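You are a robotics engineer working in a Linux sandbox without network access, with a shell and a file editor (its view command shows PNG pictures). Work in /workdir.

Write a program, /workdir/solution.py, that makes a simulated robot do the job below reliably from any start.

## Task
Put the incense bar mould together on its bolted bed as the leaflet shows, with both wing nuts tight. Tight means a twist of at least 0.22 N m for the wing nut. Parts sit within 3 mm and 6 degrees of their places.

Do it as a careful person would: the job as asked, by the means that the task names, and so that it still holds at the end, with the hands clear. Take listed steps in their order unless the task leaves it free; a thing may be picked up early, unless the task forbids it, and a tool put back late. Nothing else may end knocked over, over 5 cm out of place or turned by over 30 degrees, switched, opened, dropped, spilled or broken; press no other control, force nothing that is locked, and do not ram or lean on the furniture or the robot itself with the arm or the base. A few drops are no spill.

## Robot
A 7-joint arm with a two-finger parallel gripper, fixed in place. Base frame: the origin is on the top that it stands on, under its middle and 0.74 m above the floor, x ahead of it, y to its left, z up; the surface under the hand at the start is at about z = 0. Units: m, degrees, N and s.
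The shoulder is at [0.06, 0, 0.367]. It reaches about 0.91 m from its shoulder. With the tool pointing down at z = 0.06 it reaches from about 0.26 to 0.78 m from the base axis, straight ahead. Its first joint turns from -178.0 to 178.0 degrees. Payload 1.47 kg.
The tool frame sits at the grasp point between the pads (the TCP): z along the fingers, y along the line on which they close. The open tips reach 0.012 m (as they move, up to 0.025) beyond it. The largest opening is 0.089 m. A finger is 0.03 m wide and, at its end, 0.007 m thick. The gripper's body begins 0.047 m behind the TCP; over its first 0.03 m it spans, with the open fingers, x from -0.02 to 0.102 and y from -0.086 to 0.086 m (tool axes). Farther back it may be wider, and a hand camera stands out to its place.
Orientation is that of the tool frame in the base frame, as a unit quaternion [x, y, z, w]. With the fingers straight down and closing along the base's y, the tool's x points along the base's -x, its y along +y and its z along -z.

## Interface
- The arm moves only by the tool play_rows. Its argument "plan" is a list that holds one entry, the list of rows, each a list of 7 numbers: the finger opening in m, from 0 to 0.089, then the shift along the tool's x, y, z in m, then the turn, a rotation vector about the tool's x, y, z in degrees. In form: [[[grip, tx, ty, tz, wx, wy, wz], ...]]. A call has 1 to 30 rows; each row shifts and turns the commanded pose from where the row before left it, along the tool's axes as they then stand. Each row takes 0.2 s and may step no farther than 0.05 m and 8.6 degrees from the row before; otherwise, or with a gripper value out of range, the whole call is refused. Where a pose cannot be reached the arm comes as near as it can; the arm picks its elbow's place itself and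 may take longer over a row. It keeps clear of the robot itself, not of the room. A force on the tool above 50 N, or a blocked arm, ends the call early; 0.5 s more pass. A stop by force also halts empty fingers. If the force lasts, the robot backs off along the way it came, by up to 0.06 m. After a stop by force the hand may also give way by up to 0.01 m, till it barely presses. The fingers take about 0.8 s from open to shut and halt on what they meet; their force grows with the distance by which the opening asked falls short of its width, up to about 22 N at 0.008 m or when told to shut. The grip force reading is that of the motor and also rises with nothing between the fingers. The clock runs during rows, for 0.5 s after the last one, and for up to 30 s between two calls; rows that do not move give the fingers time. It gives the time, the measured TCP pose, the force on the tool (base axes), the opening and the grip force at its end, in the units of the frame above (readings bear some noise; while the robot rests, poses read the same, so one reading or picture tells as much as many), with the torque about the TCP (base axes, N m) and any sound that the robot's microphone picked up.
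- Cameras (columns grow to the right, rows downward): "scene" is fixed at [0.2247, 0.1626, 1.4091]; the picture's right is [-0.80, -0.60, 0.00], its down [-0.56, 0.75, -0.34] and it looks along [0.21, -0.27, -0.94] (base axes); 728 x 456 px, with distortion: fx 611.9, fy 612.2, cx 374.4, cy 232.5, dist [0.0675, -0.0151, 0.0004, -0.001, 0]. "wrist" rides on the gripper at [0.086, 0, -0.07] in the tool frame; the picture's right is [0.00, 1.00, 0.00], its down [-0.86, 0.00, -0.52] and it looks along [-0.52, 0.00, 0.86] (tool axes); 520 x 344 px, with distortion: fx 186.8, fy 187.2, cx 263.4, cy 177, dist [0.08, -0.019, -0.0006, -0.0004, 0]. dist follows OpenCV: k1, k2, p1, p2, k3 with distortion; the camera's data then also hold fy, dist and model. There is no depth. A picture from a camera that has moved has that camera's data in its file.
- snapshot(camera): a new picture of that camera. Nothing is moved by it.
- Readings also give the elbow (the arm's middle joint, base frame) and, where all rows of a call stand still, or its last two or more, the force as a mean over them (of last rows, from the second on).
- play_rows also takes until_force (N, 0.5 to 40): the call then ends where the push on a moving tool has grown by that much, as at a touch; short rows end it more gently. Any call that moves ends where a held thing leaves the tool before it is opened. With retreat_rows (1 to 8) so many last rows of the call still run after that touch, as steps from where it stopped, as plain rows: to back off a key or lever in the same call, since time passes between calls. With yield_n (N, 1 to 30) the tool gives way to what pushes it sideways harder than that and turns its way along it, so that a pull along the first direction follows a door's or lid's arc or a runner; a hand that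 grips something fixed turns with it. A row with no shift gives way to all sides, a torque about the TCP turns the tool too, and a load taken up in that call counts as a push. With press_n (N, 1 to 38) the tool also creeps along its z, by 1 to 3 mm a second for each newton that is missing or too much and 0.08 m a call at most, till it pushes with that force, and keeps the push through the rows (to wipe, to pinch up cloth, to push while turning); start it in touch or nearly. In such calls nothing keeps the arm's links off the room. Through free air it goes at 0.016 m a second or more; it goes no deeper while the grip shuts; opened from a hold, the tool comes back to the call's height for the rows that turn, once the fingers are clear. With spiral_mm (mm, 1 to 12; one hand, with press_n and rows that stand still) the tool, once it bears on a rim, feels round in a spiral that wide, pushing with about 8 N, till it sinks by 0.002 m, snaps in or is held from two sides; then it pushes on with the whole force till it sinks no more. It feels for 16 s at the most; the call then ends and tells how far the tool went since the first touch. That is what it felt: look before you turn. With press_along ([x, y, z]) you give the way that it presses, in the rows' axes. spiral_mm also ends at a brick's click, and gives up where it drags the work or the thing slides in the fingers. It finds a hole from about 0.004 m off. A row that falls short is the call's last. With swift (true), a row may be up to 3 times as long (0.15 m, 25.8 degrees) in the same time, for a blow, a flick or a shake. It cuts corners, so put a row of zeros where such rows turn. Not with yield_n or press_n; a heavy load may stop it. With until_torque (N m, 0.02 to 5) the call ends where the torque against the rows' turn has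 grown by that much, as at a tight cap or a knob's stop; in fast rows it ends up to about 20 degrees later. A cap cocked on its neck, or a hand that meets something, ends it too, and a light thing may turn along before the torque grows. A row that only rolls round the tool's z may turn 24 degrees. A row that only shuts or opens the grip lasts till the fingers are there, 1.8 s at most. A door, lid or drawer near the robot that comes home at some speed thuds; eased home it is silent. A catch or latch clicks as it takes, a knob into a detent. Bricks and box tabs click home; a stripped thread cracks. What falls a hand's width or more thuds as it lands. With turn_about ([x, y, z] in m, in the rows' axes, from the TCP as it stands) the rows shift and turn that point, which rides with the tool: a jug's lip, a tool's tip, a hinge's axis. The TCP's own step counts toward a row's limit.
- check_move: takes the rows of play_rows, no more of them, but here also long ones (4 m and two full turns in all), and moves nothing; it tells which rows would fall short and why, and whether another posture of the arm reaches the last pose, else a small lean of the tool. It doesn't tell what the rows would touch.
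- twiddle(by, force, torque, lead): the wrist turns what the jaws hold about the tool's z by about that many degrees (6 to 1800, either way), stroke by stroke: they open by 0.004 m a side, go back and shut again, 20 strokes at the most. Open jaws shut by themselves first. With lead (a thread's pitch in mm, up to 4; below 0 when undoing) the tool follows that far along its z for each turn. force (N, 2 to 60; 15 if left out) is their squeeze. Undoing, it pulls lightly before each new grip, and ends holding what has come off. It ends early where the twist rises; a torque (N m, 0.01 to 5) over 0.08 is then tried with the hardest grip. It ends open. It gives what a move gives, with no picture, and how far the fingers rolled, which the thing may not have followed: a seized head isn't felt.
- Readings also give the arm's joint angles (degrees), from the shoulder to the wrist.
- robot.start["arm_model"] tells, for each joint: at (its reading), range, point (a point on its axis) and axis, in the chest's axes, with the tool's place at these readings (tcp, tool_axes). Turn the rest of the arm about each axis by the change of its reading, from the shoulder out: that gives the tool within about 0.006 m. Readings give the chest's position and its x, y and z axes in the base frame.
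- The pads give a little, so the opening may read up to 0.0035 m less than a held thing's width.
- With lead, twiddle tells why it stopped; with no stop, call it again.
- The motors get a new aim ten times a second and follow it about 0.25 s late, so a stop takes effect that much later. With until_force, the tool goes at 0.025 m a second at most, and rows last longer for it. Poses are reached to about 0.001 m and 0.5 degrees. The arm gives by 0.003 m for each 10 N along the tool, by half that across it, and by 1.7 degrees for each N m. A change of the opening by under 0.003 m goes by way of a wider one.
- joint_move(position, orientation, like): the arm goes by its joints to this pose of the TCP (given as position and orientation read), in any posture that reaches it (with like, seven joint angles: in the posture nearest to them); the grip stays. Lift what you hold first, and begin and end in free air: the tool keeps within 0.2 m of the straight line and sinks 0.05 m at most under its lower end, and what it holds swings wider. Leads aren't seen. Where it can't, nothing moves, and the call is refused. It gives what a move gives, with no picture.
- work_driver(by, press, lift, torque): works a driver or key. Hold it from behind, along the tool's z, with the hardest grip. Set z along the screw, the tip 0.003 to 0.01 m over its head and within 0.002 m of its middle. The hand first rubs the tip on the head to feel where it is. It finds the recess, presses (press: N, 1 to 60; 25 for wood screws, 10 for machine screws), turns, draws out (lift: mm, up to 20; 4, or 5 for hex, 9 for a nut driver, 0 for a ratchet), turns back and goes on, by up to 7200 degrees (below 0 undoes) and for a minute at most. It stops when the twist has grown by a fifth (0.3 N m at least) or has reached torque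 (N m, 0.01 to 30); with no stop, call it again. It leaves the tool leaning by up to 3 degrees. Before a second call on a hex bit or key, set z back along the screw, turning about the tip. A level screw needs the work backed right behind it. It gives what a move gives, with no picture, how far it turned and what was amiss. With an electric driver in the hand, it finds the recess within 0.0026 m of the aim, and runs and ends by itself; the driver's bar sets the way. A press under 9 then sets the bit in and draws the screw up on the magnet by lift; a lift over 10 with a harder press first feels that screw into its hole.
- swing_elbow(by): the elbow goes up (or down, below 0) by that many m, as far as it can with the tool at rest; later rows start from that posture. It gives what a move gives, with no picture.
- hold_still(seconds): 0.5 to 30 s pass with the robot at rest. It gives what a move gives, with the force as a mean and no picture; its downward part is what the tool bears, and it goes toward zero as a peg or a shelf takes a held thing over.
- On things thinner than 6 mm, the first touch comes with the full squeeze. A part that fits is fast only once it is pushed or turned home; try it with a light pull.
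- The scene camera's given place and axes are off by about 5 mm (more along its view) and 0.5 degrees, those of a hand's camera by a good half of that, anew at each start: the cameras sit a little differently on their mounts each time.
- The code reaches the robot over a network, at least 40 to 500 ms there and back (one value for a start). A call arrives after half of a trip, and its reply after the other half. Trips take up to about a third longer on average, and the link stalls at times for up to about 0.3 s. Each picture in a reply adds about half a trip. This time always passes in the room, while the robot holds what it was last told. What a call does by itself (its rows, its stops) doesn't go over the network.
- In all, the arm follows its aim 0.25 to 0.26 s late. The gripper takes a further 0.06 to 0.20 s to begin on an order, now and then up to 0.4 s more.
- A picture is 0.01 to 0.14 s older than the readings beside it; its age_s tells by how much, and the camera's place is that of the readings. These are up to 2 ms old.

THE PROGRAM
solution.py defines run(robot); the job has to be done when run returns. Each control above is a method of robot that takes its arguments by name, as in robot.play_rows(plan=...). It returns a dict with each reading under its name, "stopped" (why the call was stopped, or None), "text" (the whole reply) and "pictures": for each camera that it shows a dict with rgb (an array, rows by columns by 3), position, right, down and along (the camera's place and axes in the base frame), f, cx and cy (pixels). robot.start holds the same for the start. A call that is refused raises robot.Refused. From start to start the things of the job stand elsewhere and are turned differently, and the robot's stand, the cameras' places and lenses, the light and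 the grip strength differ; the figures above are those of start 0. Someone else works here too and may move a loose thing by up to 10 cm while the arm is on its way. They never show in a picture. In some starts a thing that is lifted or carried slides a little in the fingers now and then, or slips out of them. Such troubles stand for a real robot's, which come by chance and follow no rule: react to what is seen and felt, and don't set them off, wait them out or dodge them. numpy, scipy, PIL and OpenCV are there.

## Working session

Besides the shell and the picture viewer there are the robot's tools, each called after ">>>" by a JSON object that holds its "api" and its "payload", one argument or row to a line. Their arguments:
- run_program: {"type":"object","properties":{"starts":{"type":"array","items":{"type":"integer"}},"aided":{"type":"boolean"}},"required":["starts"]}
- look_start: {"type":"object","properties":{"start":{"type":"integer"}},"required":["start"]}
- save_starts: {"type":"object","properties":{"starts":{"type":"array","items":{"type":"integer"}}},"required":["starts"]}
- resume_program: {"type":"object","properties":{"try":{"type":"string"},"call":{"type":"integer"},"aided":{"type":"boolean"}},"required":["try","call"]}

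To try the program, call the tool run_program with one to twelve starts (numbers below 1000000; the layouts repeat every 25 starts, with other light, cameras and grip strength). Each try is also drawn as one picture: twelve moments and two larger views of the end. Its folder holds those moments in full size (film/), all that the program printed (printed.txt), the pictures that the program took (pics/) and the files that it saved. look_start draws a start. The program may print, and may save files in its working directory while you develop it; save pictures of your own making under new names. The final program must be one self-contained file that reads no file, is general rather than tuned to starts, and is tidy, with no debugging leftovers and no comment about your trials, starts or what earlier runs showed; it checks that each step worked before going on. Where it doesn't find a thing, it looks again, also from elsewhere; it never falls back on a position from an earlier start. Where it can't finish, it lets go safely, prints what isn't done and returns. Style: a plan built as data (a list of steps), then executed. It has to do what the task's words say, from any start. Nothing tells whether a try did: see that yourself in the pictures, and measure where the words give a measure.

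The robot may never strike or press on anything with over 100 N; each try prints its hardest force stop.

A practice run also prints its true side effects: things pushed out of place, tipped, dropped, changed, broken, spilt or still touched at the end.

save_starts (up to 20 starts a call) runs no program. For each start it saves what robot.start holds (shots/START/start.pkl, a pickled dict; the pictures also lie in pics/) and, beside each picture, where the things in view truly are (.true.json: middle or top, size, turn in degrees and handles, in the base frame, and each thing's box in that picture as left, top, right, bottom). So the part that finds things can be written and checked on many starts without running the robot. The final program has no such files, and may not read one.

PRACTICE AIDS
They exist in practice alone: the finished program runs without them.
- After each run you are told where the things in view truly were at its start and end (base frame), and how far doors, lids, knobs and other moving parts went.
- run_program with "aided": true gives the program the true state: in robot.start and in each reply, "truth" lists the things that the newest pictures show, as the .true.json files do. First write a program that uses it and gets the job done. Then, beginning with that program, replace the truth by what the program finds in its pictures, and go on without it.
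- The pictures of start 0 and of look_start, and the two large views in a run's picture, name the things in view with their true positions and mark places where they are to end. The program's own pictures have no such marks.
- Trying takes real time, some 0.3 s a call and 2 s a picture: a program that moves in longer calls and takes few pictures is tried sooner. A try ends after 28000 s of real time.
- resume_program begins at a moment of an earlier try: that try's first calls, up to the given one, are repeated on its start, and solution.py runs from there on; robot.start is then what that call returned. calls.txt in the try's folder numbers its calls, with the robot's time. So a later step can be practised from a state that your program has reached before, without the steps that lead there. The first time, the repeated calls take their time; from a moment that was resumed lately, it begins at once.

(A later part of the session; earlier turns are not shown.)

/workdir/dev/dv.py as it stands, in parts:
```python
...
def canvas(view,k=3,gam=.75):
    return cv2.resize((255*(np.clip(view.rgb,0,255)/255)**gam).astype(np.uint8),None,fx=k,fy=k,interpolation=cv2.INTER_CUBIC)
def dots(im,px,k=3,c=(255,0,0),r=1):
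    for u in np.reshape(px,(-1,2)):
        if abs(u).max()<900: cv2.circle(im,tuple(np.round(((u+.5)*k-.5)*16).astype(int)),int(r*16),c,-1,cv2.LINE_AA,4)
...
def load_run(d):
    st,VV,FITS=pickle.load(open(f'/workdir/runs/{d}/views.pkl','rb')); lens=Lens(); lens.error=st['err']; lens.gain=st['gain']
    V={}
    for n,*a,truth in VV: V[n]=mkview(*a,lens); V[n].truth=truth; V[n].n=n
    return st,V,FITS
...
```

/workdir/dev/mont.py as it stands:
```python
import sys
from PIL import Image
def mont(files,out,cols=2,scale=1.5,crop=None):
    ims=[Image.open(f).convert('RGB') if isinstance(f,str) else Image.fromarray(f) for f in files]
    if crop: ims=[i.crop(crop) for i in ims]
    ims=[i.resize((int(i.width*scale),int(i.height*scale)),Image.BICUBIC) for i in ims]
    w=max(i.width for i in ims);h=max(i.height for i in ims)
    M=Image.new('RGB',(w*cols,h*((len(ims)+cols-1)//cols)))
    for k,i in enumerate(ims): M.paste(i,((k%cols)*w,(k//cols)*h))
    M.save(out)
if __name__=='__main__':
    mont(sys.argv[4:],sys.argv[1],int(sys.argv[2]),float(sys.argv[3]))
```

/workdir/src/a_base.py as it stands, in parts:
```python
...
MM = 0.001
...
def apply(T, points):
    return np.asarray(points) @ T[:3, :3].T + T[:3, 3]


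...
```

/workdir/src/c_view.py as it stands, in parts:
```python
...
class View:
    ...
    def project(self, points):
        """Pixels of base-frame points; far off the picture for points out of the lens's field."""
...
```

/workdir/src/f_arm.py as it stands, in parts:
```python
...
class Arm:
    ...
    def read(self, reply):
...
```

>>> {"api": "run_program", "payload": {
  "starts": [0,1,2,3,4,6,7,8,9,10],
  "aided": true
}}

```text
start 0: the program ran to its end; ended at 531 s after 364 calls; force stops 0; side effects: mould yoke is still touched; picture: runs/014_start0/film.png
truly, at the start (base frame, m): mould liner middle [0.211, -0.368, 0.017], turned 179.0 degrees; end comb middle [0.523, -0.052, 0.015], turned -18.0 degrees; end comb middle [0.2, -0.227, 0.015], turned 171.0 degrees; mould wall middle [0.693, -0.107, 0.023], turned -174.0 degrees; mould wall middle [0.696, -0.138, 0.023], turned -174.0 degrees; mould wall middle [0.7, -0.168, 0.023], turned -174.0 degrees; mould wall middle [0.703, -0.199, 0.023], turned -174.0 degrees; rammer middle [0.525, -0.338, 0.024], turned 169.0 degrees; rammer middle [0.712, -0.277, 0.032], turned -174.0 degrees; rammer middle [0.716, -0.316, 0.032], turned -174.0 degrees; press bar middle [0.126, -0.175, 0.006], turned 172.0 degrees; wing nut middle [0.395, -0.353, 0.011], turned -54.0 degrees; wing nut middle [0.29, -0.306, 0.011], turned -8.0 degrees
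truly, at the end (base frame, m): mould liner middle [0.435, -0.22, 0.015], turned 0.0 degrees; end comb middle [0.34, -0.221, 0.033], turned 178.0 degrees; end comb middle [0.53, -0.221, 0.033], turned 1.0 degrees; mould wall middle [0.436, -0.247, 0.033], turned -180.0 degrees; mould wall middle [0.436, -0.229, 0.033], turned -180.0 degrees; mould wall middle [0.436, -0.212, 0.033], turned -180.0 degrees; mould wall middle [0.436, -0.194, 0.033], turned -180.0 degrees; rammer middle [0.434, -0.238, 0.042], turned 180.0 degrees; rammer middle [0.435, -0.202, 0.042], turned -180.0 degrees; rammer middle [0.435, -0.221, 0.042], turned -180.0 degrees; press bar middle [0.434, -0.236, 0.106], turned 180.0 degrees; wing nut middle [0.29, -0.306, 0.011], turned -8.0 degrees; liner rest middle [0.211, -0.368, 0.007], turned 179.0 degrees; mould leaflet middle [0.435, -0.534, 0.133], turned 180.0 degrees; parts rack middle [0.705, -0.212, 0.009], turned -174.0 degrees
truly, parts that move: brown mailer right inner wall turns from 90 (shut) to 0 (open) degrees: -0 at the start, -0 to -0 on the way, -0 at the end; brown mailer right wall top turns from 90 (shut) to 0 (open) degrees: -0 at the start, -0 to -0 on the way, -0 at the end
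10 the press bar does not go in

start 1: the program ran to its end; ended at 846 s after 464 calls; force stops 0; side effects: none; picture: runs/014_start1/film.png
truly, at the start (base frame, m): mould liner middle [0.096, -0.406, 0.017], turned 178.0 degrees; end comb middle [0.304, -0.105, 0.015], turned 61.0 degrees; end comb middle [0.135, -0.282, 0.015], turned 128.0 degrees; mould wall middle [0.595, -0.133, 0.023], turned 175.0 degrees; mould wall middle [0.592, -0.164, 0.023], turned 175.0 degrees; mould wall middle [0.59, -0.195, 0.023], turned 175.0 degrees; mould wall middle [0.587, -0.226, 0.023], turned 175.0 degrees; rammer middle [0.584, -0.264, 0.032], turned 175.0 degrees; rammer middle [0.581, -0.304, 0.032], turned 175.0 degrees; rammer middle [0.578, -0.344, 0.032], turned 175.0 degrees; press bar middle [0.042, -0.22, 0.006], turned 172.0 degrees; wing nut middle [0.338, -0.426, 0.011], turned -174.0 degrees; wing nut middle [0.321, -0.388, 0.011], turned -179.0 degrees; mould leaflet middle [0.335, -0.584, 0.133], turned 180.0 degrees
truly, at the end (base frame, m): mould liner middle [0.334, -0.27, 0.015], turned 0.0 degrees; end comb middle [0.43, -0.27, 0.033], turned 0.0 degrees; end comb middle [0.24, -0.27, 0.033], turned -180.0 degrees; mould wall middle [0.335, -0.261, 0.033], turned -180.0 degrees; mould wall middle [0.335, -0.296, 0.033], turned -180.0 degrees; mould wall middle [0.336, -0.279, 0.033], turned -180.0 degrees; mould wall middle [0.336, -0.243, 0.033], turned -180.0 degrees; rammer middle [0.336, -0.288, 0.042], turned -180.0 degrees; rammer middle [0.334, -0.252, 0.042], turned -180.0 degrees; rammer middle [0.465, -0.361, 0.014], turned -136.0 degrees; press bar middle [0.336, -0.271, 0.082], turned 180.0 degrees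; wing nut middle [0.335, -0.214, 0.099], turned 21.0 degrees; wing nut middle [0.321, -0.388, 0.011], turned -179.0 degrees; parts rack middle [0.586, -0.238, 0.009], turned 175.0 degrees
truly, parts that move: brown mailer right inner wall turns from 90 (shut) to 0 (open) degrees: -0 at the start, -0 to -0 on the way, -0 at the end; brown mailer right wall top turns from 90 (shut) to 0 (open) degrees: -0 at the start, -0 to -0 on the way, -0 at the end
1 the end comb is not where it was
5 the hand did not get there (stopped in row 1: the held thing left the tool; the commanded pose is now the measured one)
  lost
9 the hand did not get there (stopped in row 14: the held thing left the tool; the commanded pose is now the measured one)
  lost
9 no rammer is to be seen
9 no rammer is to be seen
12 there is no way to take the wing nut
12 there is no way to take the wing nut
12 there is no way to take the wing nut

start 2: the program ran to its end; ended at 527 s after 373 calls; force stops 0; side effects: none; picture: runs/014_start2/film.png
truly, at the start (base frame, m): mould liner middle [0.292, -0.383, 0.017], turned -178.0 degrees; end comb middle [0.504, -0.043, 0.015], turned 74.0 degrees; end comb middle [0.406, -0.02, 0.015], turned -123.0 degrees; mould wall middle [0.694, -0.155, 0.023], turned 175.0 degrees; mould wall middle [0.692, -0.186, 0.023], turned 175.0 degrees; mould wall middle [0.689, -0.217, 0.023], turned 175.0 degrees; mould wall middle [0.687, -0.248, 0.023], turned 175.0 degrees; rammer middle [0.684, -0.286, 0.032], turned 175.0 degrees; rammer middle [0.68, -0.326, 0.032], turned 175.0 degrees; rammer middle [0.677, -0.366, 0.032], turned 175.0 degrees; press bar middle [0.182, -0.381, 0.006], turned -2.0 degrees; wing nut middle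 [0.416, -0.102, 0.011], turned -149.0 degrees; wing nut middle [0.267, -0.31, 0.011], turned 58.0 degrees; mould leaflet middle [0.435, -0.534, 0.133], turned 180.0 degrees; long divider middle [-0.06, -0.248, 0.023], turned -180.0 degrees
truly, at the end (base frame, m): mould liner middle [0.435, -0.22, 0.015], turned 180.0 degrees; end comb middle [0.34, -0.22, 0.033], turned 180.0 degrees; end comb middle [0.53, -0.22, 0.033], turned 0.0 degrees; mould wall middle [0.436, -0.246, 0.033], turned -180.0 degrees; mould wall middle [0.436, -0.229, 0.033], turned -180.0 degrees; mould wall middle [0.436, -0.211, 0.033], turned -180.0 degrees; mould wall middle [0.436, -0.193, 0.033], turned -180.0 degrees; rammer middle [0.436, -0.238, 0.042], turned -180.0 degrees; rammer middle [0.435, -0.202, 0.042], turned -180.0 degrees; rammer middle [0.434, -0.22, 0.042], turned -180.0 degrees; press bar middle [0.436, -0.219, 0.082], turned 0.0 degrees; wing nut middle [0.416, -0.102, 0.011], turned -149.0 degrees; wing nut middle [0.435, -0.164, 0.099], turned -146.0 degrees; liner rest middle [0.292, -0.383, 0.007], turned -178.0 degrees
truly, parts that move: brown mailer right inner wall turns from 90 (shut) to 0 (open) degrees: -0 at the start, -0 to -0 on the way, -0 at the end
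11 the wing nut is not where it was
12 there is no way to take the wing nut
12 there is no way to take the wing nut
12 there is no way to take the wing nut

start 3: the program ran to its end; ended at 352 s after 211 calls; force stops 0; side effects: mould wall is still touched; picture: runs/014_start3/film.png
truly, at the start (base frame, m): mould liner middle [0.214, -0.429, 0.017], turned -179.0 degrees; end comb middle [0.505, -0.418, 0.015], turned 66.0 degrees; end comb middle [0.457, -0.139, 0.015], turned 179.0 degrees; mould wall middle [0.677, -0.231, 0.023], turned -177.0 degrees; mould wall middle [0.678, -0.262, 0.023], turned -177.0 degrees; mould wall middle [0.68, -0.292, 0.023], turned -177.0 degrees; mould wall middle [0.681, -0.323, 0.023], turned -177.0 degrees; rammer middle [0.594, -0.102, 0.024], turned 144.0 degrees; rammer middle [0.685, -0.401, 0.032], turned -177.0 degrees; rammer middle [0.688, -0.441, 0.032], turned -177.0 degrees; press bar middle [0.116, -0.204, 0.006], turned -151.0 degrees; wing nut middle [0.371, -0.118, 0.011], turned -159.0 degrees
truly, at the end (base frame, m): mould liner middle [0.435, -0.269, 0.015], turned 180.0 degrees; end comb middle [0.34, -0.269, 0.033], turned -180.0 degrees; end comb middle [0.53, -0.27, 0.033], turned 1.0 degrees; mould wall middle [0.437, -0.296, 0.033], turned 180.0 degrees; mould wall middle [0.436, -0.277, 0.064], turned -180.0 degrees; mould wall middle [0.68, -0.292, 0.023], turned -177.0 degrees; mould wall middle [0.681, -0.323, 0.023], turned -177.0 degrees; rammer middle [0.594, -0.102, 0.024], turned 144.0 degrees; rammer middle [0.685, -0.401, 0.032], turned -177.0 degrees; rammer middle [0.688, -0.441, 0.032], turned -177.0 degrees; press bar middle [0.116, -0.204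, 0.006], turned -151.0 degrees; wing nut middle [0.371, -0.118, 0.011], turned -159.0 degrees; parts rack middle [0.682, -0.335, 0.009], turned -177.0 degrees; liner rest middle [0.214, -0.429, 0.007], turned -179.0 degrees; mould leaflet middle [0.419, -0.577, 0.133], turned 179.0 degrees
truly, parts that move: brown mailer right inner wall turns from 90 (shut) to 0 (open) degrees: -0 at the start, -0 to -0 on the way, -0 at the end; brown mailer right wall top turns from 90 (shut) to 0 (open) degrees: -0 at the start, -0 to -0 on the way, -0 at the end
4 the wall does not go in

start 4: the program ran to its end; ended at 382 s after 286 calls; force stops 0; side effects: mould wall is still touched; picture: runs/014_start4/film.png
truly, at the start (base frame, m): mould liner middle [0.223, -0.394, 0.017], turned -168.0 degrees; end comb middle [0.478, -0.403, 0.015], turned -11.0 degrees; end comb middle [0.551, -0.126, 0.015], turned -15.0 degrees; mould wall middle [0.715, -0.133, 0.023], turned -173.0 degrees; mould wall middle [0.719, -0.164, 0.023], turned -173.0 degrees; mould wall middle [0.723, -0.195, 0.023], turned -173.0 degrees; mould wall middle [0.727, -0.225, 0.023], turned -173.0 degrees; rammer middle [0.732, -0.263, 0.032], turned -173.0 degrees; rammer middle [0.737, -0.303, 0.032], turned -173.0 degrees; rammer middle [0.743, -0.342, 0.032], turned -173.0 degrees; press bar middle [0.212, -0.156, 0.006], turned -175.0 degrees; wing nut middle [0.457, -0.148, 0.011], turned -19.0 degrees; wing nut middle [0.433, -0.064, 0.011], turned 99.0 degrees
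truly, at the end (base frame, m): mould liner middle [0.485, -0.27, 0.015], turned -180.0 degrees; end comb middle [0.43, -0.331, 0.027], turned -104.0 degrees; end comb middle [0.58, -0.269, 0.033], turned -1.0 degrees; mould wall middle [0.485, -0.302, 0.033], turned -176.0 degrees; mould wall middle [0.486, -0.279, 0.033], turned -180.0 degrees; mould wall middle [0.485, -0.262, 0.033], turned -179.0 degrees; mould wall middle [0.485, -0.244, 0.064], turned 0.0 degrees; rammer middle [0.732, -0.263, 0.032], turned -173.0 degrees; rammer middle [0.737, -0.303, 0.032], turned -173.0 degrees; rammer middle [0.742, -0.342, 0.032], turned -173.0 degrees; press bar middle [0.212, -0.156, 0.006], turned -175.0 degrees; wing nut middle [0.457, -0.148, 0.011], turned -19.0 degrees; wing nut middle [0.433, -0.064, 0.011], turned 99.0 degrees; parts rack middle [0.729, -0.237, 0.009], turned -173.0 degrees; mould leaflet middle [0.485, -0.584, 0.133], turned 180.0 degrees; liner rest middle [0.223, -0.394, 0.007], turned -168.0 degrees
truly, parts that move: brown mailer right inner wall turns from 90 (shut) to 0 (open) degrees: -0 at the start, -0 to -0 on the way, -0 at the end; brown mailer right wall top turns from 90 (shut) to 0 (open) degrees: -0 at the start, -0 to -0 on the way, -0 at the end
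2 the hand did not get there (stopped in row 24: the held thing left the tool; the commanded pose is now the measured one)
  lost
2 the end comb is not where it was
2 the end comb is not where it was
6 the wall does not go in

start 6: the program ran to its end; ended at 321 s after 205 calls; force stops 0; side effects: mould wall is still touched; picture: runs/014_start6/film.png
truly, at the start (base frame, m): mould liner middle [0.418, 0.172, 0.017], turned -94.0 degrees; end comb middle [0.264, 0.193, 0.015], turned -69.0 degrees; end comb middle [0.398, 0.334, 0.015], turned -101.0 degrees; mould wall middle [0.163, 0.664, 0.023], turned -93.0 degrees; mould wall middle [0.194, 0.662, 0.023], turned -93.0 degrees; mould wall middle [0.225, 0.66, 0.023], turned -93.0 degrees; mould wall middle [0.256, 0.658, 0.023], turned -93.0 degrees; rammer middle [0.294, 0.656, 0.032], turned -93.0 degrees; rammer middle [0.334, 0.654, 0.032], turned -93.0 degrees; rammer middle [0.374, 0.651, 0.032], turned -93.0 degrees; press bar middle [0.282, 0.072, 0.006], turned -74.0 degrees; wing nut middle [0.432, 0.404, 0.011], turned 87.0 degrees; wing nut middle [0.113, 0.339, 0.011], turned -172.0 degrees; mould leaflet middle [0.575, 0.384, 0.133], turned -92.0 degrees
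truly, at the end (base frame, m): mould liner middle [0.269, 0.385, 0.015], turned -90.0 degrees; end comb middle [0.269, 0.29, 0.033], turned -88.0 degrees; end comb middle [0.27, 0.481, 0.033], turned 90.0 degrees; mould wall middle [0.277, 0.387, 0.062], turned -90.0 degrees; mould wall middle [0.194, 0.662, 0.023], turned -93.0 degrees; mould wall middle [0.296, 0.386, 0.033], turned -90.0 degrees; mould wall middle [0.256, 0.658, 0.023], turned -93.0 degrees; rammer middle [0.294, 0.656, 0.032], turned -93.0 degrees; rammer middle [0.334, 0.654, 0.032], turned -93.0 degrees; rammer middle [0.374, 0.651, 0.032], turned -93.0 degrees; press bar middle [0.282, 0.072, 0.006], turned -74.0 degrees; wing nut middle [0.432, 0.404, 0.011], turned 87.0 degrees; wing nut middle [0.113, 0.339, 0.011], turned -172.0 degrees; liner rest middle [0.418, 0.172, 0.007], turned -94.0 degrees; parts rack middle [0.268, 0.658, 0.009], turned -93.0 degrees; mould leaflet middle [0.575, 0.384, 0.133], turned -92.0 degrees
truly, parts that move: brown mailer right inner wall turns from 90 (shut) to 0 (open) degrees: -0 at the start, -0 to -0 on the way, -0 at the end; brown mailer right wall top turns from 90 (shut) to 0 (open) degrees: -0 at the start, -0 to -0 on the way, -0 at the end
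2 the end comb is not where it was
4 the wall does not go in

start 7: the program ran to its end; ended at 382 s after 269 calls; force stops 0; side effects: mould rammer is still touched; picture: runs/014_start7/film.png
truly, at the start (base frame, m): mould liner middle [0.065, -0.425, 0.017], turned 180.0 degrees; end comb middle [0.075, -0.336, 0.015], turned -154.0 degrees; end comb middle [0.22, -0.08, 0.015], turned 157.0 degrees; mould wall middle [0.575, -0.234, 0.023], turned 180.0 degrees; mould wall middle [0.575, -0.265, 0.023], turned 180.0 degrees; mould wall middle [0.575, -0.296, 0.023], turned 180.0 degrees; mould wall middle [0.575, -0.327, 0.023], turned 180.0 degrees; rammer middle [0.575, -0.365, 0.032], turned 180.0 degrees; rammer middle [0.575, -0.405, 0.032], turned 180.0 degrees; rammer middle [0.575, -0.445, 0.032], turned 180.0 degrees; press bar middle [-0.034, -0.207, 0.006], turned 153.0 degrees; wing nut middle [-0.001, -0.511, 0.011], turned 81.0 degrees; wing nut middle [0.253, -0.391, 0.011], turned -103.0 degrees; mould leaflet middle [0.285, -0.584, 0.133], turned 180.0 degrees; parts rack middle [0.575, -0.339, 0.009], turned 180.0 degrees
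truly, at the end (base frame, m): mould liner middle [0.285, -0.27, 0.015], turned -180.0 degrees; end comb middle [0.38, -0.271, 0.033], turned 2.0 degrees; end comb middle [0.22, -0.08, 0.015], turned 157.0 degrees; mould wall middle [0.284, -0.244, 0.033], turned 180.0 degrees; mould wall middle [0.286, -0.272, 0.033], turned -173.0 degrees; mould wall middle [0.286, -0.285, 0.033], turned -176.0 degrees; mould wall middle [0.285, -0.305, 0.031], turned -175.0 degrees; rammer middle [0.283, -0.286, 0.074], turned 180.0 degrees; rammer middle [0.575, -0.405, 0.032], turned 180.0 degrees; rammer middle [0.575, -0.445, 0.032], turned 180.0 degrees; press bar middle [-0.034, -0.207, 0.006], turned 153.0 degrees; wing nut middle [-0.001, -0.511, 0.011], turned 81.0 degrees; wing nut middle [0.253, -0.391, 0.011], turned -103.0 degrees; liner rest middle [0.065, -0.425, 0.007], turned 180.0 degrees; mould leaflet middle [0.285, -0.584, 0.133], turned 180.0 degrees; parts rack middle [0.575, -0.339, 0.009], turned 180.0 degrees
truly, parts that move: brown mailer right inner wall turns from 90 (shut) to 0 (open) degrees: -0 at the start, -0 to -0 on the way, -0 at the end
2 there is no way to take the end comb
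2 there is no way to take the end comb
2 there is no way to take the end comb
5 the hand did not get there (stopped in row 1: the held thing left the tool; the commanded pose is now the measured one)
  lost
7 the rammer does not go in

start 8: the program ran to its end; ended at 379 s after 280 calls; force stops 0; side effects: mould wall is still touched; picture: runs/014_start8/film.png
truly, at the start (base frame, m): mould liner middle [0.151, -0.425, 0.017], turned -175.0 degrees; end comb middle [0.511, -0.124, 0.015], turned -153.0 degrees; end comb middle [0.345, -0.422, 0.015], turned -102.0 degrees; mould wall middle [0.641, -0.215, 0.023], turned 175.0 degrees; mould wall middle [0.639, -0.246, 0.023], turned 175.0 degrees; mould wall middle [0.636, -0.277, 0.023], turned 175.0 degrees; mould wall middle [0.633, -0.308, 0.023], turned 175.0 degrees; rammer middle [0.63, -0.346, 0.032], turned 175.0 degrees; rammer middle [0.627, -0.385, 0.032], turned 175.0 degrees; rammer middle [0.623, -0.425, 0.032], turned 175.0 degrees; press bar middle [0.13, -0.313, 0.006], turned 68.0 degrees; wing nut middle [0.237, -0.294, 0.011], turned 111.0 degrees; wing nut middle [0.216, -0.158, 0.011], turned 156.0 degrees; parts rack middle [0.632, -0.32, 0.009], turned 175.0 degrees
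truly, at the end (base frame, m): mould liner middle [0.385, -0.27, 0.015], turned 180.0 degrees; end comb middle [0.48, -0.271, 0.033], turned 0.0 degrees; end comb middle [0.29, -0.27, 0.033], turned -178.0 degrees; mould wall middle [0.386, -0.279, 0.033], turned 180.0 degrees; mould wall middle [0.386, -0.261, 0.033], turned 180.0 degrees; mould wall middle [0.385, -0.296, 0.033], turned 180.0 degrees; mould wall middle [0.382, -0.245, 0.072], turned 180.0 degrees; rammer middle [0.63, -0.345, 0.032], turned 175.0 degrees; rammer middle [0.627, -0.385, 0.032], turned 175.0 degrees; rammer middle [0.623, -0.425, 0.032], turned 175.0 degrees; wing nut middle [0.216, -0.158, 0.011], turned 156.0 degrees; parts rack middle [0.632, -0.32, 0.009], turned 175.0 degrees; liner rest middle [0.151, -0.425, 0.007], turned -175.0 degrees; mould leaflet middle [0.353, -0.579, 0.133], turned -179.0 degrees
truly, parts that move: brown mailer right inner wall turns from 90 (shut) to 0 (open) degrees: -0 at the start, -0 to -0 on the way, -0 at the end
6 the wall does not go in

start 9: the program ran to its end; ended at 328 s after 239 calls; force stops 0; side effects: mould wall is still touched; picture: runs/014_start9/film.png
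truly, at the start (base frame, m): mould liner middle [0.417, -0.184, 0.017], turned -135.0 degrees; end comb middle [0.334, 0.16, 0.015], turned -131.0 degrees; end comb middle [0.32, -0.032, 0.015], turned -104.0 degrees; mould wall middle [0.537, 0.361, 0.023], turned -133.0 degrees; mould wall middle [0.56, 0.34, 0.023], turned -133.0 degrees; mould wall middle [0.583, 0.319, 0.023], turned -133.0 degrees; mould wall middle [0.606, 0.298, 0.023], turned -133.0 degrees; rammer middle [0.573, 0.0, 0.024], turned 59.0 degrees; rammer middle [0.663, 0.246, 0.032], turned -133.0 degrees; rammer middle [0.693, 0.218, 0.032], turned -133.0 degrees; press bar middle [0.245, -0.127, 0.006], turned -141.0 degrees; wing nut middle [0.387, -0.121, 0.011], turned -80.0 degrees; wing nut middle [0.275, 0.039, 0.011], turned -56.0 degrees
truly, at the end (base frame, m): mould liner middle [0.462, 0.081, 0.015], turned -135.0 degrees; end comb middle [0.531, 0.149, 0.033], turned 46.0 degrees; end comb middle [0.396, 0.015, 0.033], turned -134.0 degrees; mould wall middle [0.537, 0.361, 0.023], turned -133.0 degrees; mould wall middle [0.47, 0.077, 0.064], turned -135.0 degrees; mould wall middle [0.592, 0.31, 0.02], turned -132.0 degrees; mould wall middle [0.483, 0.064, 0.033], turned -135.0 degrees; rammer middle [0.573, 0.0, 0.024], turned 59.0 degrees; rammer middle [0.663, 0.246, 0.032], turned -133.0 degrees; rammer middle [0.693, 0.219, 0.032], turned -133.0 degrees; press bar middle [0.245, -0.127, 0.006], turned -141.0 degrees; wing nut middle [0.275, 0.039, 0.011], turned -56.0 degrees; parts rack middle [0.615, 0.29, 0.009], turned -133.0 degrees; liner rest middle [0.417, -0.184, 0.007], turned -135.0 degrees; mould leaflet middle [0.681, -0.135, 0.133], turned -136.0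 degrees
truly, parts that move: brown mailer right inner wall turns from 90 (shut) to 0 (open) degrees: -0 at the start, -0 to -0 on the way, -0 at the end; brown mailer right wall top turns from 90 (shut) to 0 (open) degrees: -0 at the start, -0 to -0 on the way, -0 at the end
1 the hand did not get there (stopped in row 16: the held thing left the tool; the commanded pose is now the measured one)
  lost
4 the hand did not get there (stopped in row 8: the held thing left the tool; the commanded pose is now the measured one)
  lost
4 the wall does not go in

start 10: the program ran to its end; ended at 343 s after 223 calls; force stops 0; side effects: mould wall is still touched; picture: runs/014_start10/film.png
truly, at the start (base frame, m): mould liner middle [0.363, -0.231, 0.017], turned -139.0 degrees; end comb middle [0.276, 0.141, 0.015], turned 21.0 degrees; end comb middle [0.272, -0.133, 0.015], turned 11.0 degrees; mould wall middle [0.553, 0.32, 0.023], turned -137.0 degrees; mould wall middle [0.574, 0.297, 0.023], turned -137.0 degrees; mould wall middle [0.595, 0.275, 0.023], turned -137.0 degrees; mould wall middle [0.616, 0.252, 0.023], turned -137.0 degrees; rammer middle [0.642, 0.224, 0.032], turned -137.0 degrees; rammer middle [0.67, 0.195, 0.032], turned -137.0 degrees; rammer middle [0.511, -0.081, 0.024], turned -151.0 degrees; press bar middle [0.195, -0.032, 0.006], turned -147.0 degrees; wing nut middle [0.6, 0.035, 0.011], turned -21.0 degrees; wing nut middle [0.269, 0.05, 0.011], turned -162.0 degrees; parts rack middle [0.625, 0.243, 0.009], turned -137.0 degrees; mould leaflet middle [0.65, -0.164, 0.133], turned -135.0 degrees; liner rest middle [0.363, -0.231, 0.007], turned -139.0 degrees
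truly, at the end (base frame, m): mould liner middle [0.429, 0.046, 0.015], turned -135.0 degrees; end comb middle [0.494, 0.113, 0.033], turned 44.0 degrees; end comb middle [0.36, -0.021, 0.033], turned -134.0 degrees; mould wall middle [0.553, 0.32, 0.023], turned -137.0 degrees; mould wall middle [0.419, 0.052, 0.069], turned -135.0 degrees; mould wall middle [0.446, 0.028, 0.033], turned -135.0 degrees; mould wall middle [0.434, 0.04, 0.033], turned -135.0 degrees; rammer middle [0.642, 0.224, 0.032], turned -137.0 degrees; rammer middle [0.67, 0.195, 0.032], turned -137.0 degrees; rammer middle [0.511, -0.081, 0.024], turned -151.0 degrees; press bar middle [0.195, -0.032, 0.006], turned -147.0 degrees; wing nut middle [0.6, 0.035, 0.011], turned -21.0 degrees; wing nut middle [0.269, 0.05, 0.011], turned -162.0 degrees; parts rack middle [0.625, 0.243, 0.009], turned -137.0 degrees; mould leaflet middle [0.65, -0.164, 0.133], turned -135.0 degrees; liner rest middle [0.363, -0.231, 0.007], turned -139.0 degrees
truly, parts that move: brown mailer right inner wall turns from 90 (shut) to 0 (open) degrees: -0 at the start, -0 to -0 on the way, -0 at the end
2 the end comb is not where it was
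5 the wall does not go in
```

```bash
cd /workdir; cat > dev/lg.sh <<'E'
#!/bin/sh
# lg.sh RUN from to  (call numbers)
awk -v a=$2 -v b=$3 '/^  #/{n=substr($1,2)+0} n>=a&&n<=b' /workdir/runs/$1/log.txt | sed 's/ J \[[^]]*\]//; s/mean force.*//; s/ d\[0. 0. 0.\]//; s/ r\[[-0. ]*\]//; s/{.until_force.: \([0-9]*\)}/UF\1/; s/; the commanded.*//; s/the force on the tool changed.*/TOUCH/; s/ play//; s/  */ /g' | cut -c1-200
E
chmod +x dev/lg.sh; for s in 1 4 7 9; do echo == $s; grep -B3 "left the tool; the commanded pose is now the measured one$" runs/014_start$s/log.txt | grep -v SETBACK | sed 's/ J \[[^]]*\]//; s/mean force.*//; s/  */ /g' | cut -c1-170; done; for s in 0 1 2 3 4 6 7 8 9 10; do echo == $s; grep "check_hold TRUE" runs/014_start$s/log.txt | awk '{gsub(/[\[\]()]/," "); if ($3*$3+$4*$4+$5*$5>4 || $7>1) printf "[%s %s %s t%s/%s] ", $3,$4,$5,$7,$9}' | cut -c1-500; echo; done
```

```text
== 1
 #146 t274 play n2 d[0. 0. 0.] r[0. 0. 0.] p [ 595.8 -226.8 52.5] F [-0.1, -0.8, -0.2] T [0.01, -0.03, 0.0] w4.0 
 #147 t276 play n3 d[ 0. 0. -14.] r[ 0. -0. 0.] p [ 596.1 -227.3 66.2] F [-0.3, 0.2, 0.1] T [-0.02, 0.01, 0.01] w0.0
insert wall
 #148 t277 play n15 d[-249. 44.7 -46.1] r[ 0.1 0. -4.5] p [ 597.3 -227.5 67.4] F [0.0, 0.3, 1.4] T [0.0, 0.05, 0.03] w0.0 stopped in row 1: the held thing left the tool; 
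--
 #307 t506 play n2 d[0. 0. 0.] r[0. 0. 0.] p [ 578.8 -344.1 67. ] F [0.4, 0.1, -0.4] T [0.02, 0.01, -0.02] w12.6 
 #308 t507 play n3 d[ -0.1 0.1 -14. ] r[-0. 0. 0.] p [ 577.6 -342.6 82.2] F [1.3, -0.5, -1.1] T [0.0, -0.02, -0.02] w12.6
insert rammer
 #309 t511 play n18 d[-244.7 -61.3 -43.4] r[ 0.3 0. -4.5] p [ 346.3 -277.4 179.2] F [0.1, 0.5, 0.4] T [0.0, 0.01, -0.01] w0.2 heard: thud stopped in row 14: the held thin
== 4
 #79 t137 play n2 d[0. 0. 0.] r[0. 0. 0.] p [ 478.6 -402.5 39.6] F [0.3, -0.1, -0.1] T [-0.04, 0.02, 0.02] w23.9 
 #80 t138 play n3 d[ 0. -0. -14.] r[ 0. -0. -0.] p [ 478. -402.5 53.5] F [0.2, 0.2, -1.6] T [0.04, -0.03, -0.01] w23.9
insert end comb
 #81 t144 play n30 d[-58.9 -84.3 -82.1] r[ -0.1 0.1 168.9] p [ 415.6 -304.3 152.5] F [-0.1, -0.8, 0.1] T [-0.01, 0.01, -0.01] w0.3 heard: thud stopped in row 24: the held
== 7
 #139 t231 play n2 d[0. 0. 0.] r[0. 0. 0.] p [ 584.3 -233.9 52.5] F [0.2, 0.8, -0.7] T [0.01, 0.01, -0.01] w3.8 
 #140 t232 play n3 d[ 0.1 0. -14. ] r[0. 0. 0.] p [ 584.3 -233.7 66.4] F [0.0, -0.3, 1.2] T [0.01, -0.01, -0.02] w0.0
insert wall
 #141 t233 play n14 d[-289.4 27.9 -46.7] r[ 0.2 0. -0.3] p [ 585.7 -234.1 67.9] F [0.1, -0.1, 1.0] T [-0.01, 0.01, 0.03] w0.0 stopped in row 1: the held thing left the to
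== 9
 #52 t112 play n2 d[0. 0. 0.] r[0. 0. 0.] p [333.8 158.9 38.5] F [0.9, 0.0, 0.4] T [0.09, -0.01, -0.03] w24.0 
 #53 t113 play n3 d[ 0.1 0.1 -14. ] r[ 0. 0. -0.] p [333.7 158.5 51.9] F [-1.2, -0.1, -0.9] T [-0.02, 0.01, 0.0] w24.0
insert end comb
 #54 t118 play n30 d[ 85.7 109.7 -99.8] r[ -0.6 -0.1 184.1] p [409. 163.6 151.7] F [-0.5, -0.6, 0.5] T [0.0, 0.02, 0.0] w0.0 heard: thud stopped in row 16: the held thing
--
 #139 t226 play n2 d[0. 0. 0.] r[0. 0. 0.] p [588.5 325.8 52.6] F [-0.1, 0.6, -0.2] T [0.01, 0.0, -0.03] w4.2 
 #140 t227 play n3 d[ 0. 0.1 -14. ] r[-0. 0. 0.] p [588.1 325.5 67.3] F [-0.4, 0.5, -0.2] T [0.0, 0.01, 0.03] w4.2
insert wall
 #141 t230 play n13 d[-254.3 87. -45.3] r[ 0.3 -0. 2.6] p [561.9 223.6 107. ] F [-0.9, -2.3, -0.6] T [0.24, 0.06, -0.01] w0.0 stopped in row 8: the held thing left the to
== 0
[1.6 -1.2 0.3 t0/0.4] [-8.1 0. -13.3 t47/1.0] [-7.2 -0.7 -13. t42/0.7] [-12.2 0.2 -3.5 t42/1.3] [-12.1 0.4 -3. t41/1.5] [-12.4 -0.3 -2.5 t38/0.3] [-14.3 -0.5 -3.2 t39/1.5] [-13.4 0.2 -1.5 t35/1.1] [-12.1 -0.6 -1.5 t40/1.6] [-12.1 -0.5 -1.7 t38/1.1] [-13.8 0.2 -2. t41/1.0] [-12.6 0.5 -0.6 t35/1.9] [-14.5 0.1 -0.7 t42/1.9] 

== 1
[0.2 -0. -0.8 t6/5.3] [-2.1 0.1 0.3 t0/0.8] [-2.3 -0.1 -0.4 t1/0.3] [-0.4 -0.3 2.6 t3/0.4] [-0.5 -0.7 2.9 t3/0.4] [0. -0.4 2.1 t2/0.5] [-0. -0.9 2.5 t3/0.7] [-0.5 0.1 2.1 t1/0.3] [-0.3 -0.7 2.5 t2/0.4] 

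== 2
[-2.1 0.1 0.4 t1/0.4] [-2. 0.2 0.1 t1/0.5] [-2.3 -0.3 0.3 t1/0.5] 

== 3
[2.4 -0.5 -0.5 t2/0.3] [3.1 0.1 -1.1 t9/0.4] [2.8 -0. -1. t9/0.6] [2.9 -0. -0.2 t10/0.5] [3.2 -0.2 -0.5 t10/0.3] [2.6 -0.4 -0.6 t10/0.3] [2.8 -0.2 -0.6 t10/0.3] [3.2 0.3 -1.1 t10/0.3] [3. 0.1 -1.4 t10/0.4] [2.8 -0.4 -0.7 t10/0.3] 

== 4
[1.7 -1.2 0.3 t0/0.5] [1.8 -1.2 0.3 t0/0.3] [-0.9 1.2 -2.3 t3/0.4] [-0.7 0.9 -2. t3/0.5] [-1. 1.1 -2.2 t0/0.6] [0.1 1.3 -2.4 t0/0.4] [0.2 0.4 -2.4 t1/0.5] [-0.5 0.3 -2.8 t0/0.3] [-0.2 0.3 -2.7 t0/0.5] [-0.1 1.1 -2.1 t0/0.3] [-0.1 0.3 -2.1 t0/0.3] [-0.4 0.6 -2.1 t0/0.3] [-0.4 0.4 -2.5 t0/0.3] [-0.8 0.8 -2.9 t1/0.3] 

== 6
[2. 0.7 -2.4 t1/0.4] [2. 0.9 -3.3 t2/0.4] [2.5 0.3 -3.5 t4/0.6] [2.8 0.1 -4. t9/0.5] [3.2 0.5 -4. t9/0.3] [3.9 0.1 -3.3 t10/0.5] [2.9 0.6 -3.8 t10/0.3] [2.9 0.5 -3.8 t10/0.3] [3.1 0.3 -3.8 t9/0.4] [3.1 0.1 -3.1 t10/0.4] [3. -0.1 -3.2 t10/0.3] [3.5 0.4 -3.1 t9/0.4] 

== 7
[0.5 -0.8 -0.8 t4/3.4] [2.5 -0.9 -3.4 t4/0.4] [1.9 -0.8 -3.3 t4/0.4] [1.3 -0.5 -1.9 t3/0.3] [2. -0.5 -2.3 t1/0.6] [1.6 -0.5 -1.8 t1/0.5] [0.3 -0.1 -1.3 t2/0.4] [0.9 -1.1 -1.8 t2/0.5] [1.6 -0.9 -1. t1/0.3] [0.4 -1.1 -1.3 t2/0.3] 

== 8
[-1.7 0.4 1.4 t0/0.8] [3.2 0.1 6.2 t10/0.7] [3.2 0.6 6.5 t10/0.4] [3.6 0.5 6.9 t10/0.3] [3.1 0.7 6.7 t10/0.3] [3.1 0.4 6.8 t10/0.3] [2.7 0.1 7. t10/0.4] [3. 0.3 7. t10/0.5] [2.8 0.7 7.5 t10/0.3] [2.9 0.8 7. t10/0.4] [3.8 0.7 6.6 t10/0.3] 

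== 9
[-0.9 -0.2 -1.7 t4/3.4] [-0.3 -0.1 -2.2 t0/0.6] [2. 0.7 -0.7 t9/0.7] [1.9 0. -0.5 t10/0.3] [2.4 0. -0.7 t10/0.3] [2.5 -0.1 -0.4 t10/0.3] [2. -0.2 0.2 t10/0.3] [1.8 0.4 -0.2 t10/0.4] [2.3 -0.6 -0.2 t10/0.3] [2.4 0.5 -0.3 t10/0.3] [2.7 0.3 -0.2 t10/0.3] 

== 10
[-0.3 0.2 3.2 t10/0.5] [-1. -0.8 2.8 t9/0.3] [-0.5 -0.2 3.4 t9/0.4] [-0.3 -0.4 3.8 t10/0.4] [-0.5 0.1 3. t8/0.3] [-1. -0.4 3.6 t8/0.4] [-0.9 -0.8 3.7 t9/0.3] [-0.6 -0.6 4. t8/0.3] [-0.8 -0.6 3.6 t9/0.5] [-1.2 -0.4 3.5 t9/0.4] 
```

```bash
cd /workdir && for s in 3 6 8; do echo == $s; n=$(awk '/^  #/{n=substr($1,2)+0} /^insert wall/{m=n} END{print m}' runs/014_start$s/log.txt); grep chose runs/014_start$s/log.txt | tail -1; dev/lg.sh 014_start$s $((n+1)) $((n+16)) | grep -v "^lower\|^ fit"; done
```

```text
== 3
  chose [ 680. -261.    8.] grasp [10.  0. 44.] lean 0 drop 0.0 span/roll [array([610., -25.]), array([403., -36.])] cpu 2.2
 #134 t261 n12 d[-240.8 11.4 -43.6] r[-0.1 0. 3.1] p [ 446.7 -280.5 109.1] F [-0.2, -0.4, -0.9] T [-0.02, -0.04, 0.01] w4.2
 check_hold TRUE-belief [1.5 0.2 0.1] tilt 1 (belief 0.3)
 #136 t263 n3 d[-1.7 -1.7 15.2] r[-0.2 0. 0.1] p [ 443.8 -279.2 93.5] F [0.2, -0.3, -0.4] T [0.0, 0.0, -0.04] w4.2
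 check_hold TRUE-belief [ 1.7 -0. 0.1] tilt 0 (belief 0.4)
 #138 t265 n2 d[ 2. -0. 0.] r[-0. -0. -0.5] p [ 446.3 -279.2 94.6] F [0.3, 0.1, -0.5] T [0.05, -0.05, 0.0] w4.2
 #139 t266 n2 d[-1. -1. -0.] p [ 445.5 -277.3 94.2] F [0.2, 0.4, -0.8] T [-0.02, 0.03, 0.0] w4.2
 #140 t267 n2 d[-0. 1. 0.] p [ 444.9 -278.5 95.2] F [-1.1, 0.5, 0.1] T [-0.02, 0.0, -0.02] w4.2
 #141 t269 n2 d[ 1. -0. 2.] p [ 446.1 -279.1 93.1] F [0.4, -0.2, -0.5] T [-0.02, -0.01, 0.01] w4.2
 #142 t270 n1 d[ 0. -0. 7.1] UF5 p [ 445.9 -279.3 90. ] F [0.1, 0.0, -0.5] T [-0.02, 0.0, 0.0] w4.2 stopped in row 1: TOUCH
 -> lower False
 #143 t271 n1 d[-0. 0. -3.5] p [ 445.6 -279.1 94.5] F [-1.1, 0.6, -1.6] T [0.0, -0.01, 0.0] w4.2
 #144 t272 n2 d[ 0.9 -0.4 0.9] r[0.2 0.1 0.1] p [ 446.4 -278.2 93.2] F [-0.5, -0.3, -0.4] T [-0.03, 0.01, 0.08] w4.2
 check_hold TRUE-belief [ 2.4 -0.5 -0.5] tilt 2 (belief 0.3)
 #146 t274 n2 d[-0. 1. -0.] p [ 446.8 -279.2 94.1] F [-0.1, -0.1, -0.8] T [0.01, 0.01, 0.0] w4.2
 #147 t276 n1 d[-0. 0. 8.] UF5 p [ 448.1 -278.9 87.2] F [0.9, 0.4, 2.0] T [0.02, -0.24, 0.02] w4.2
 #148 t277 n1 d[-1.2 0. 10. ] UF5 p [ 446.4 -279. 77.7] F [-0.6, 0.4, 2.2] T [0.02, -0.15, -0.02] w4.2 stopped in row 1: TOUCH
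 -> lower False
 #149 t279 n2 d[ 0.1 -0.1 -15.9] p [ 446.2 -279.1 92.7] F [-0.3, -0.2, -0.4] T [0.07, 0.04, -0.04] w4.2
== 6
  chose [164. 662.   8.] grasp [10.  0. 44.] lean 0 drop 0.0 span/roll [array([608.,  -6.]), array([380., -29.])] cpu 1.5
 #133 t246 n14 d[-272.6 124.7 -46.2] r[-0. 0.1 -3.3] p [280.2 394.8 112. ] F [0.4, 0.5, 0.1] T [0.03, -0.01, -0.01] w3.9
 check_hold TRUE-belief [ 2. 0.7 -2.4] tilt 1 (belief 0.4)
 #135 t247 n3 d[ 0.6 -1.6 16.8] r[0.2 0.2 0.2] p [278.5 395.9 96.1] F [0.5, -0.5, -0.7] T [-0.01, -0.01, 0.04] w3.9
 check_hold TRUE-belief [ 2. 0.9 -3.3] tilt 2 (belief 0.4)
 #137 t249 n1 d[-0. 0. 8.3] UF5 p [279. 395.2 92.2] F [-0.4, -0.2, -0.5] T [0.01, 0.02, 0.01] w3.9 stopped in row 1: TOUCH
 -> lower False
 #138 t250 n1 d[ 0. -0. -2.9] p [279. 396. 95.1] F [0.7, 0.2, -0.5] T [-0.02, -0.06, -0.01] w3.9
 #139 t251 n2 d[ 0.5 -0.3 0. ] r[-0.3 0.1 0.1] p [277.9 396.6 94.8] F [0.6, -0.7, -0.9] T [0.01, 0.02, 0.0] w3.9
 check_hold TRUE-belief [ 2.5 0.3 -3.5] tilt 4 (belief 0.6)
 #141 t253 n2 d[-0. 1. 0.] r[ 0. -0.5 -0. ] p [279.2 397.3 94.9] F [0.3, 0.0, -0.6] T [0.0, -0.02, 0.04] w3.9
 #142 t254 n2 d[ 0. -1. -0.] p [278.4 397.5 94.6] F [0.7, 0.1, 0.3] T [0.05, -0.03, 0.04] w3.9
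 #143 t255 n1 d[-0. -0. 7.1] UF5 p [278. 398.2 89.6] F [-0.5, -0.8, 2.6] T [0.25, -0.01, 0.03] w3.9
 #144 t256 n1 d[-1.1 -0. 11. ] UF5 p [278.5 396.7 81. ] F [0.3, -0.2, 1.1] T [0.08, 0.03, -0.03] w3.9 stopped in row 1: TOUCH
 -> lower False
 #145 t258 n2 d[ 0.1 0.1 -14. ] p [277.7 395.7 94.6] F [0.0, -0.2, -0.6] T [0.01, 0.05, 0.0] w3.9
 #146 t259 n2 d[-0.7 1. -0.4] r[ 0.1 0.1 -0.2] p [278.8 395.7 95.1] F [-1.1, -0.1, -0.2] T [0.01, 0.0, -0.04] w3.9
 check_hold TRUE-belief [ 2.8 0.1 -4. ] tilt 9 (belief 0.5)
 #148 t260 n2 d[-1. -0. -0.] r[ 0. -0.5 0. ] p [278.7 393.9 95.9] F [0.2, 0.7, -0.6] T [0.0, 0.0, 0.01] w3.9
== 8
  chose [ 634. -307.    8.] grasp [-30.   0.  44.] lean 0 drop 0.0 span/roll [array([606., -22.]), array([359., -34.])] cpu 3.9
 #191 t290 n12 d[-250.9 -54.4 -45.4] r[ 0.2 0. -4.9] p [ 413.8 -242.8 112.1] F [-1.1, 0.0, -1.0] T [-0.01, 0.0, 0.0] w3.9
 check_hold TRUE-belief [-0.4 0.6 0. ] tilt 0 (belief 0.5)
 #193 t292 n3 d[ 2.2 -0.1 18.1] r[-0.1 0.4 -0.1] p [ 417.2 -242.4 93.8] F [0.2, 0.2, -2.0] T [-0.01, -0.03, -0.01] w3.9
 check_hold TRUE-belief [-0.6 0.3 0.6] tilt 1 (belief 0.7)
 #195 t293 n2 d[-1. 1. -0.] r[-0. -0.5 0. ] p [ 416.2 -244.4 93.6] F [0.0, 0.0, -1.2] T [0.0, -0.01, 0.0] w3.9
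 #196 t294 n2 d[-0. -2. 0.] p [ 416.4 -242.1 93.5] F [0.4, 0.7, 0.0] T [-0.02, 0.02, 0.0] w3.9
 #197 t295 n2 d[0. 1. 0.] p [ 416.6 -243.5 93.3] F [-0.4, 0.5, -1.5] T [-0.01, -0.03, -0.01] w3.9
 #198 t296 n2 d[-1. -1. 0.] p [ 415.4 -242.8 93.6] F [-0.3, 0.8, -1.3] T [0.03, -0.05, -0.02] w3.9
 #199 t297 n1 d[0. 0. 7.5] UF5 p [ 416. -242.4 87.9] F [0.9, -0.5, 3.9] T [-0.05, 0.34, 0.03] w3.9
 #200 t298 n1 d[ 0.1 -0. 11.1] UF5 p [ 415.9 -242.6 77.4] F [0.8, -0.6, 3.1] T [-0.04, 0.32, -0.03] w3.9
 #201 t300 n1 d[ 0.1 -0. 9.6] UF5 p [ 415.3 -242.3 70.9] F [-0.8, -1.8, 0.5] T [-0.01, -0.07, -0.11] w3.9 stopped in row 1: TOUCH
 -> lower False
 #202 t301 n3 d[ -0.1 0.1 -22.5] p [ 414.7 -242.1 91.6] F [0.6, -2.0, -1.0] T [-0.1, 0.01, -0.12] w3.9
 #203 t302 n2 d[ 0.2 0.6 -1.9] r[-0. 0.2 -0.1] p [ 415.5 -242.5 93.7] F [0.8, -1.2, -1.6] T [-0.07, 0.01, -0.11] w3.9
 check_hold TRUE-belief [3.2 0.1 6.2] tilt 10 (belief 0.7)
 #205 t304 n2 d[-3. 0. 0.] r[0. 0.5 0. ] p [ 411.7 -241.7 94. ] F [-1.0, 0.0, -0.6] T [-0.01, -0.01, 0.0] w3.9
 #206 t304 n2 d[-0. 1. 0.] p [ 412. -243.2 93.7] F [-0.4, 0.2, -0.5] T [0.02, -0.04, 0.02] w3.9
```

```bash
cd /workdir && python - <<'E'
exec(open('/workdir/dev/dv.py').read())
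ims=[]
for run,ns in (('014_start3',(135,137,151)),('014_start6',(134,136,147)),('014_start8',(192,194,204))):
    st,V,FITS=load_run(run)
    for fn,name,vs,T,P,m,s in FITS:
        if vs[0] in ns:
            v=V[vs[0]]; k=3
            im=canvas(v,k,.8)
            for p in apply(P,np.array([(x,y,z) for x in(-90,90) for z in (0,30) for y in (-4,4)])*MM): dots(im,v.project(p),k,r=1.5)
            c=int(v.centre[0]*k); ims.append(im[:,c-75:c+75])
mont(ims,'/tmp/m.png',9,1)
E
```

```text
(no output)
```

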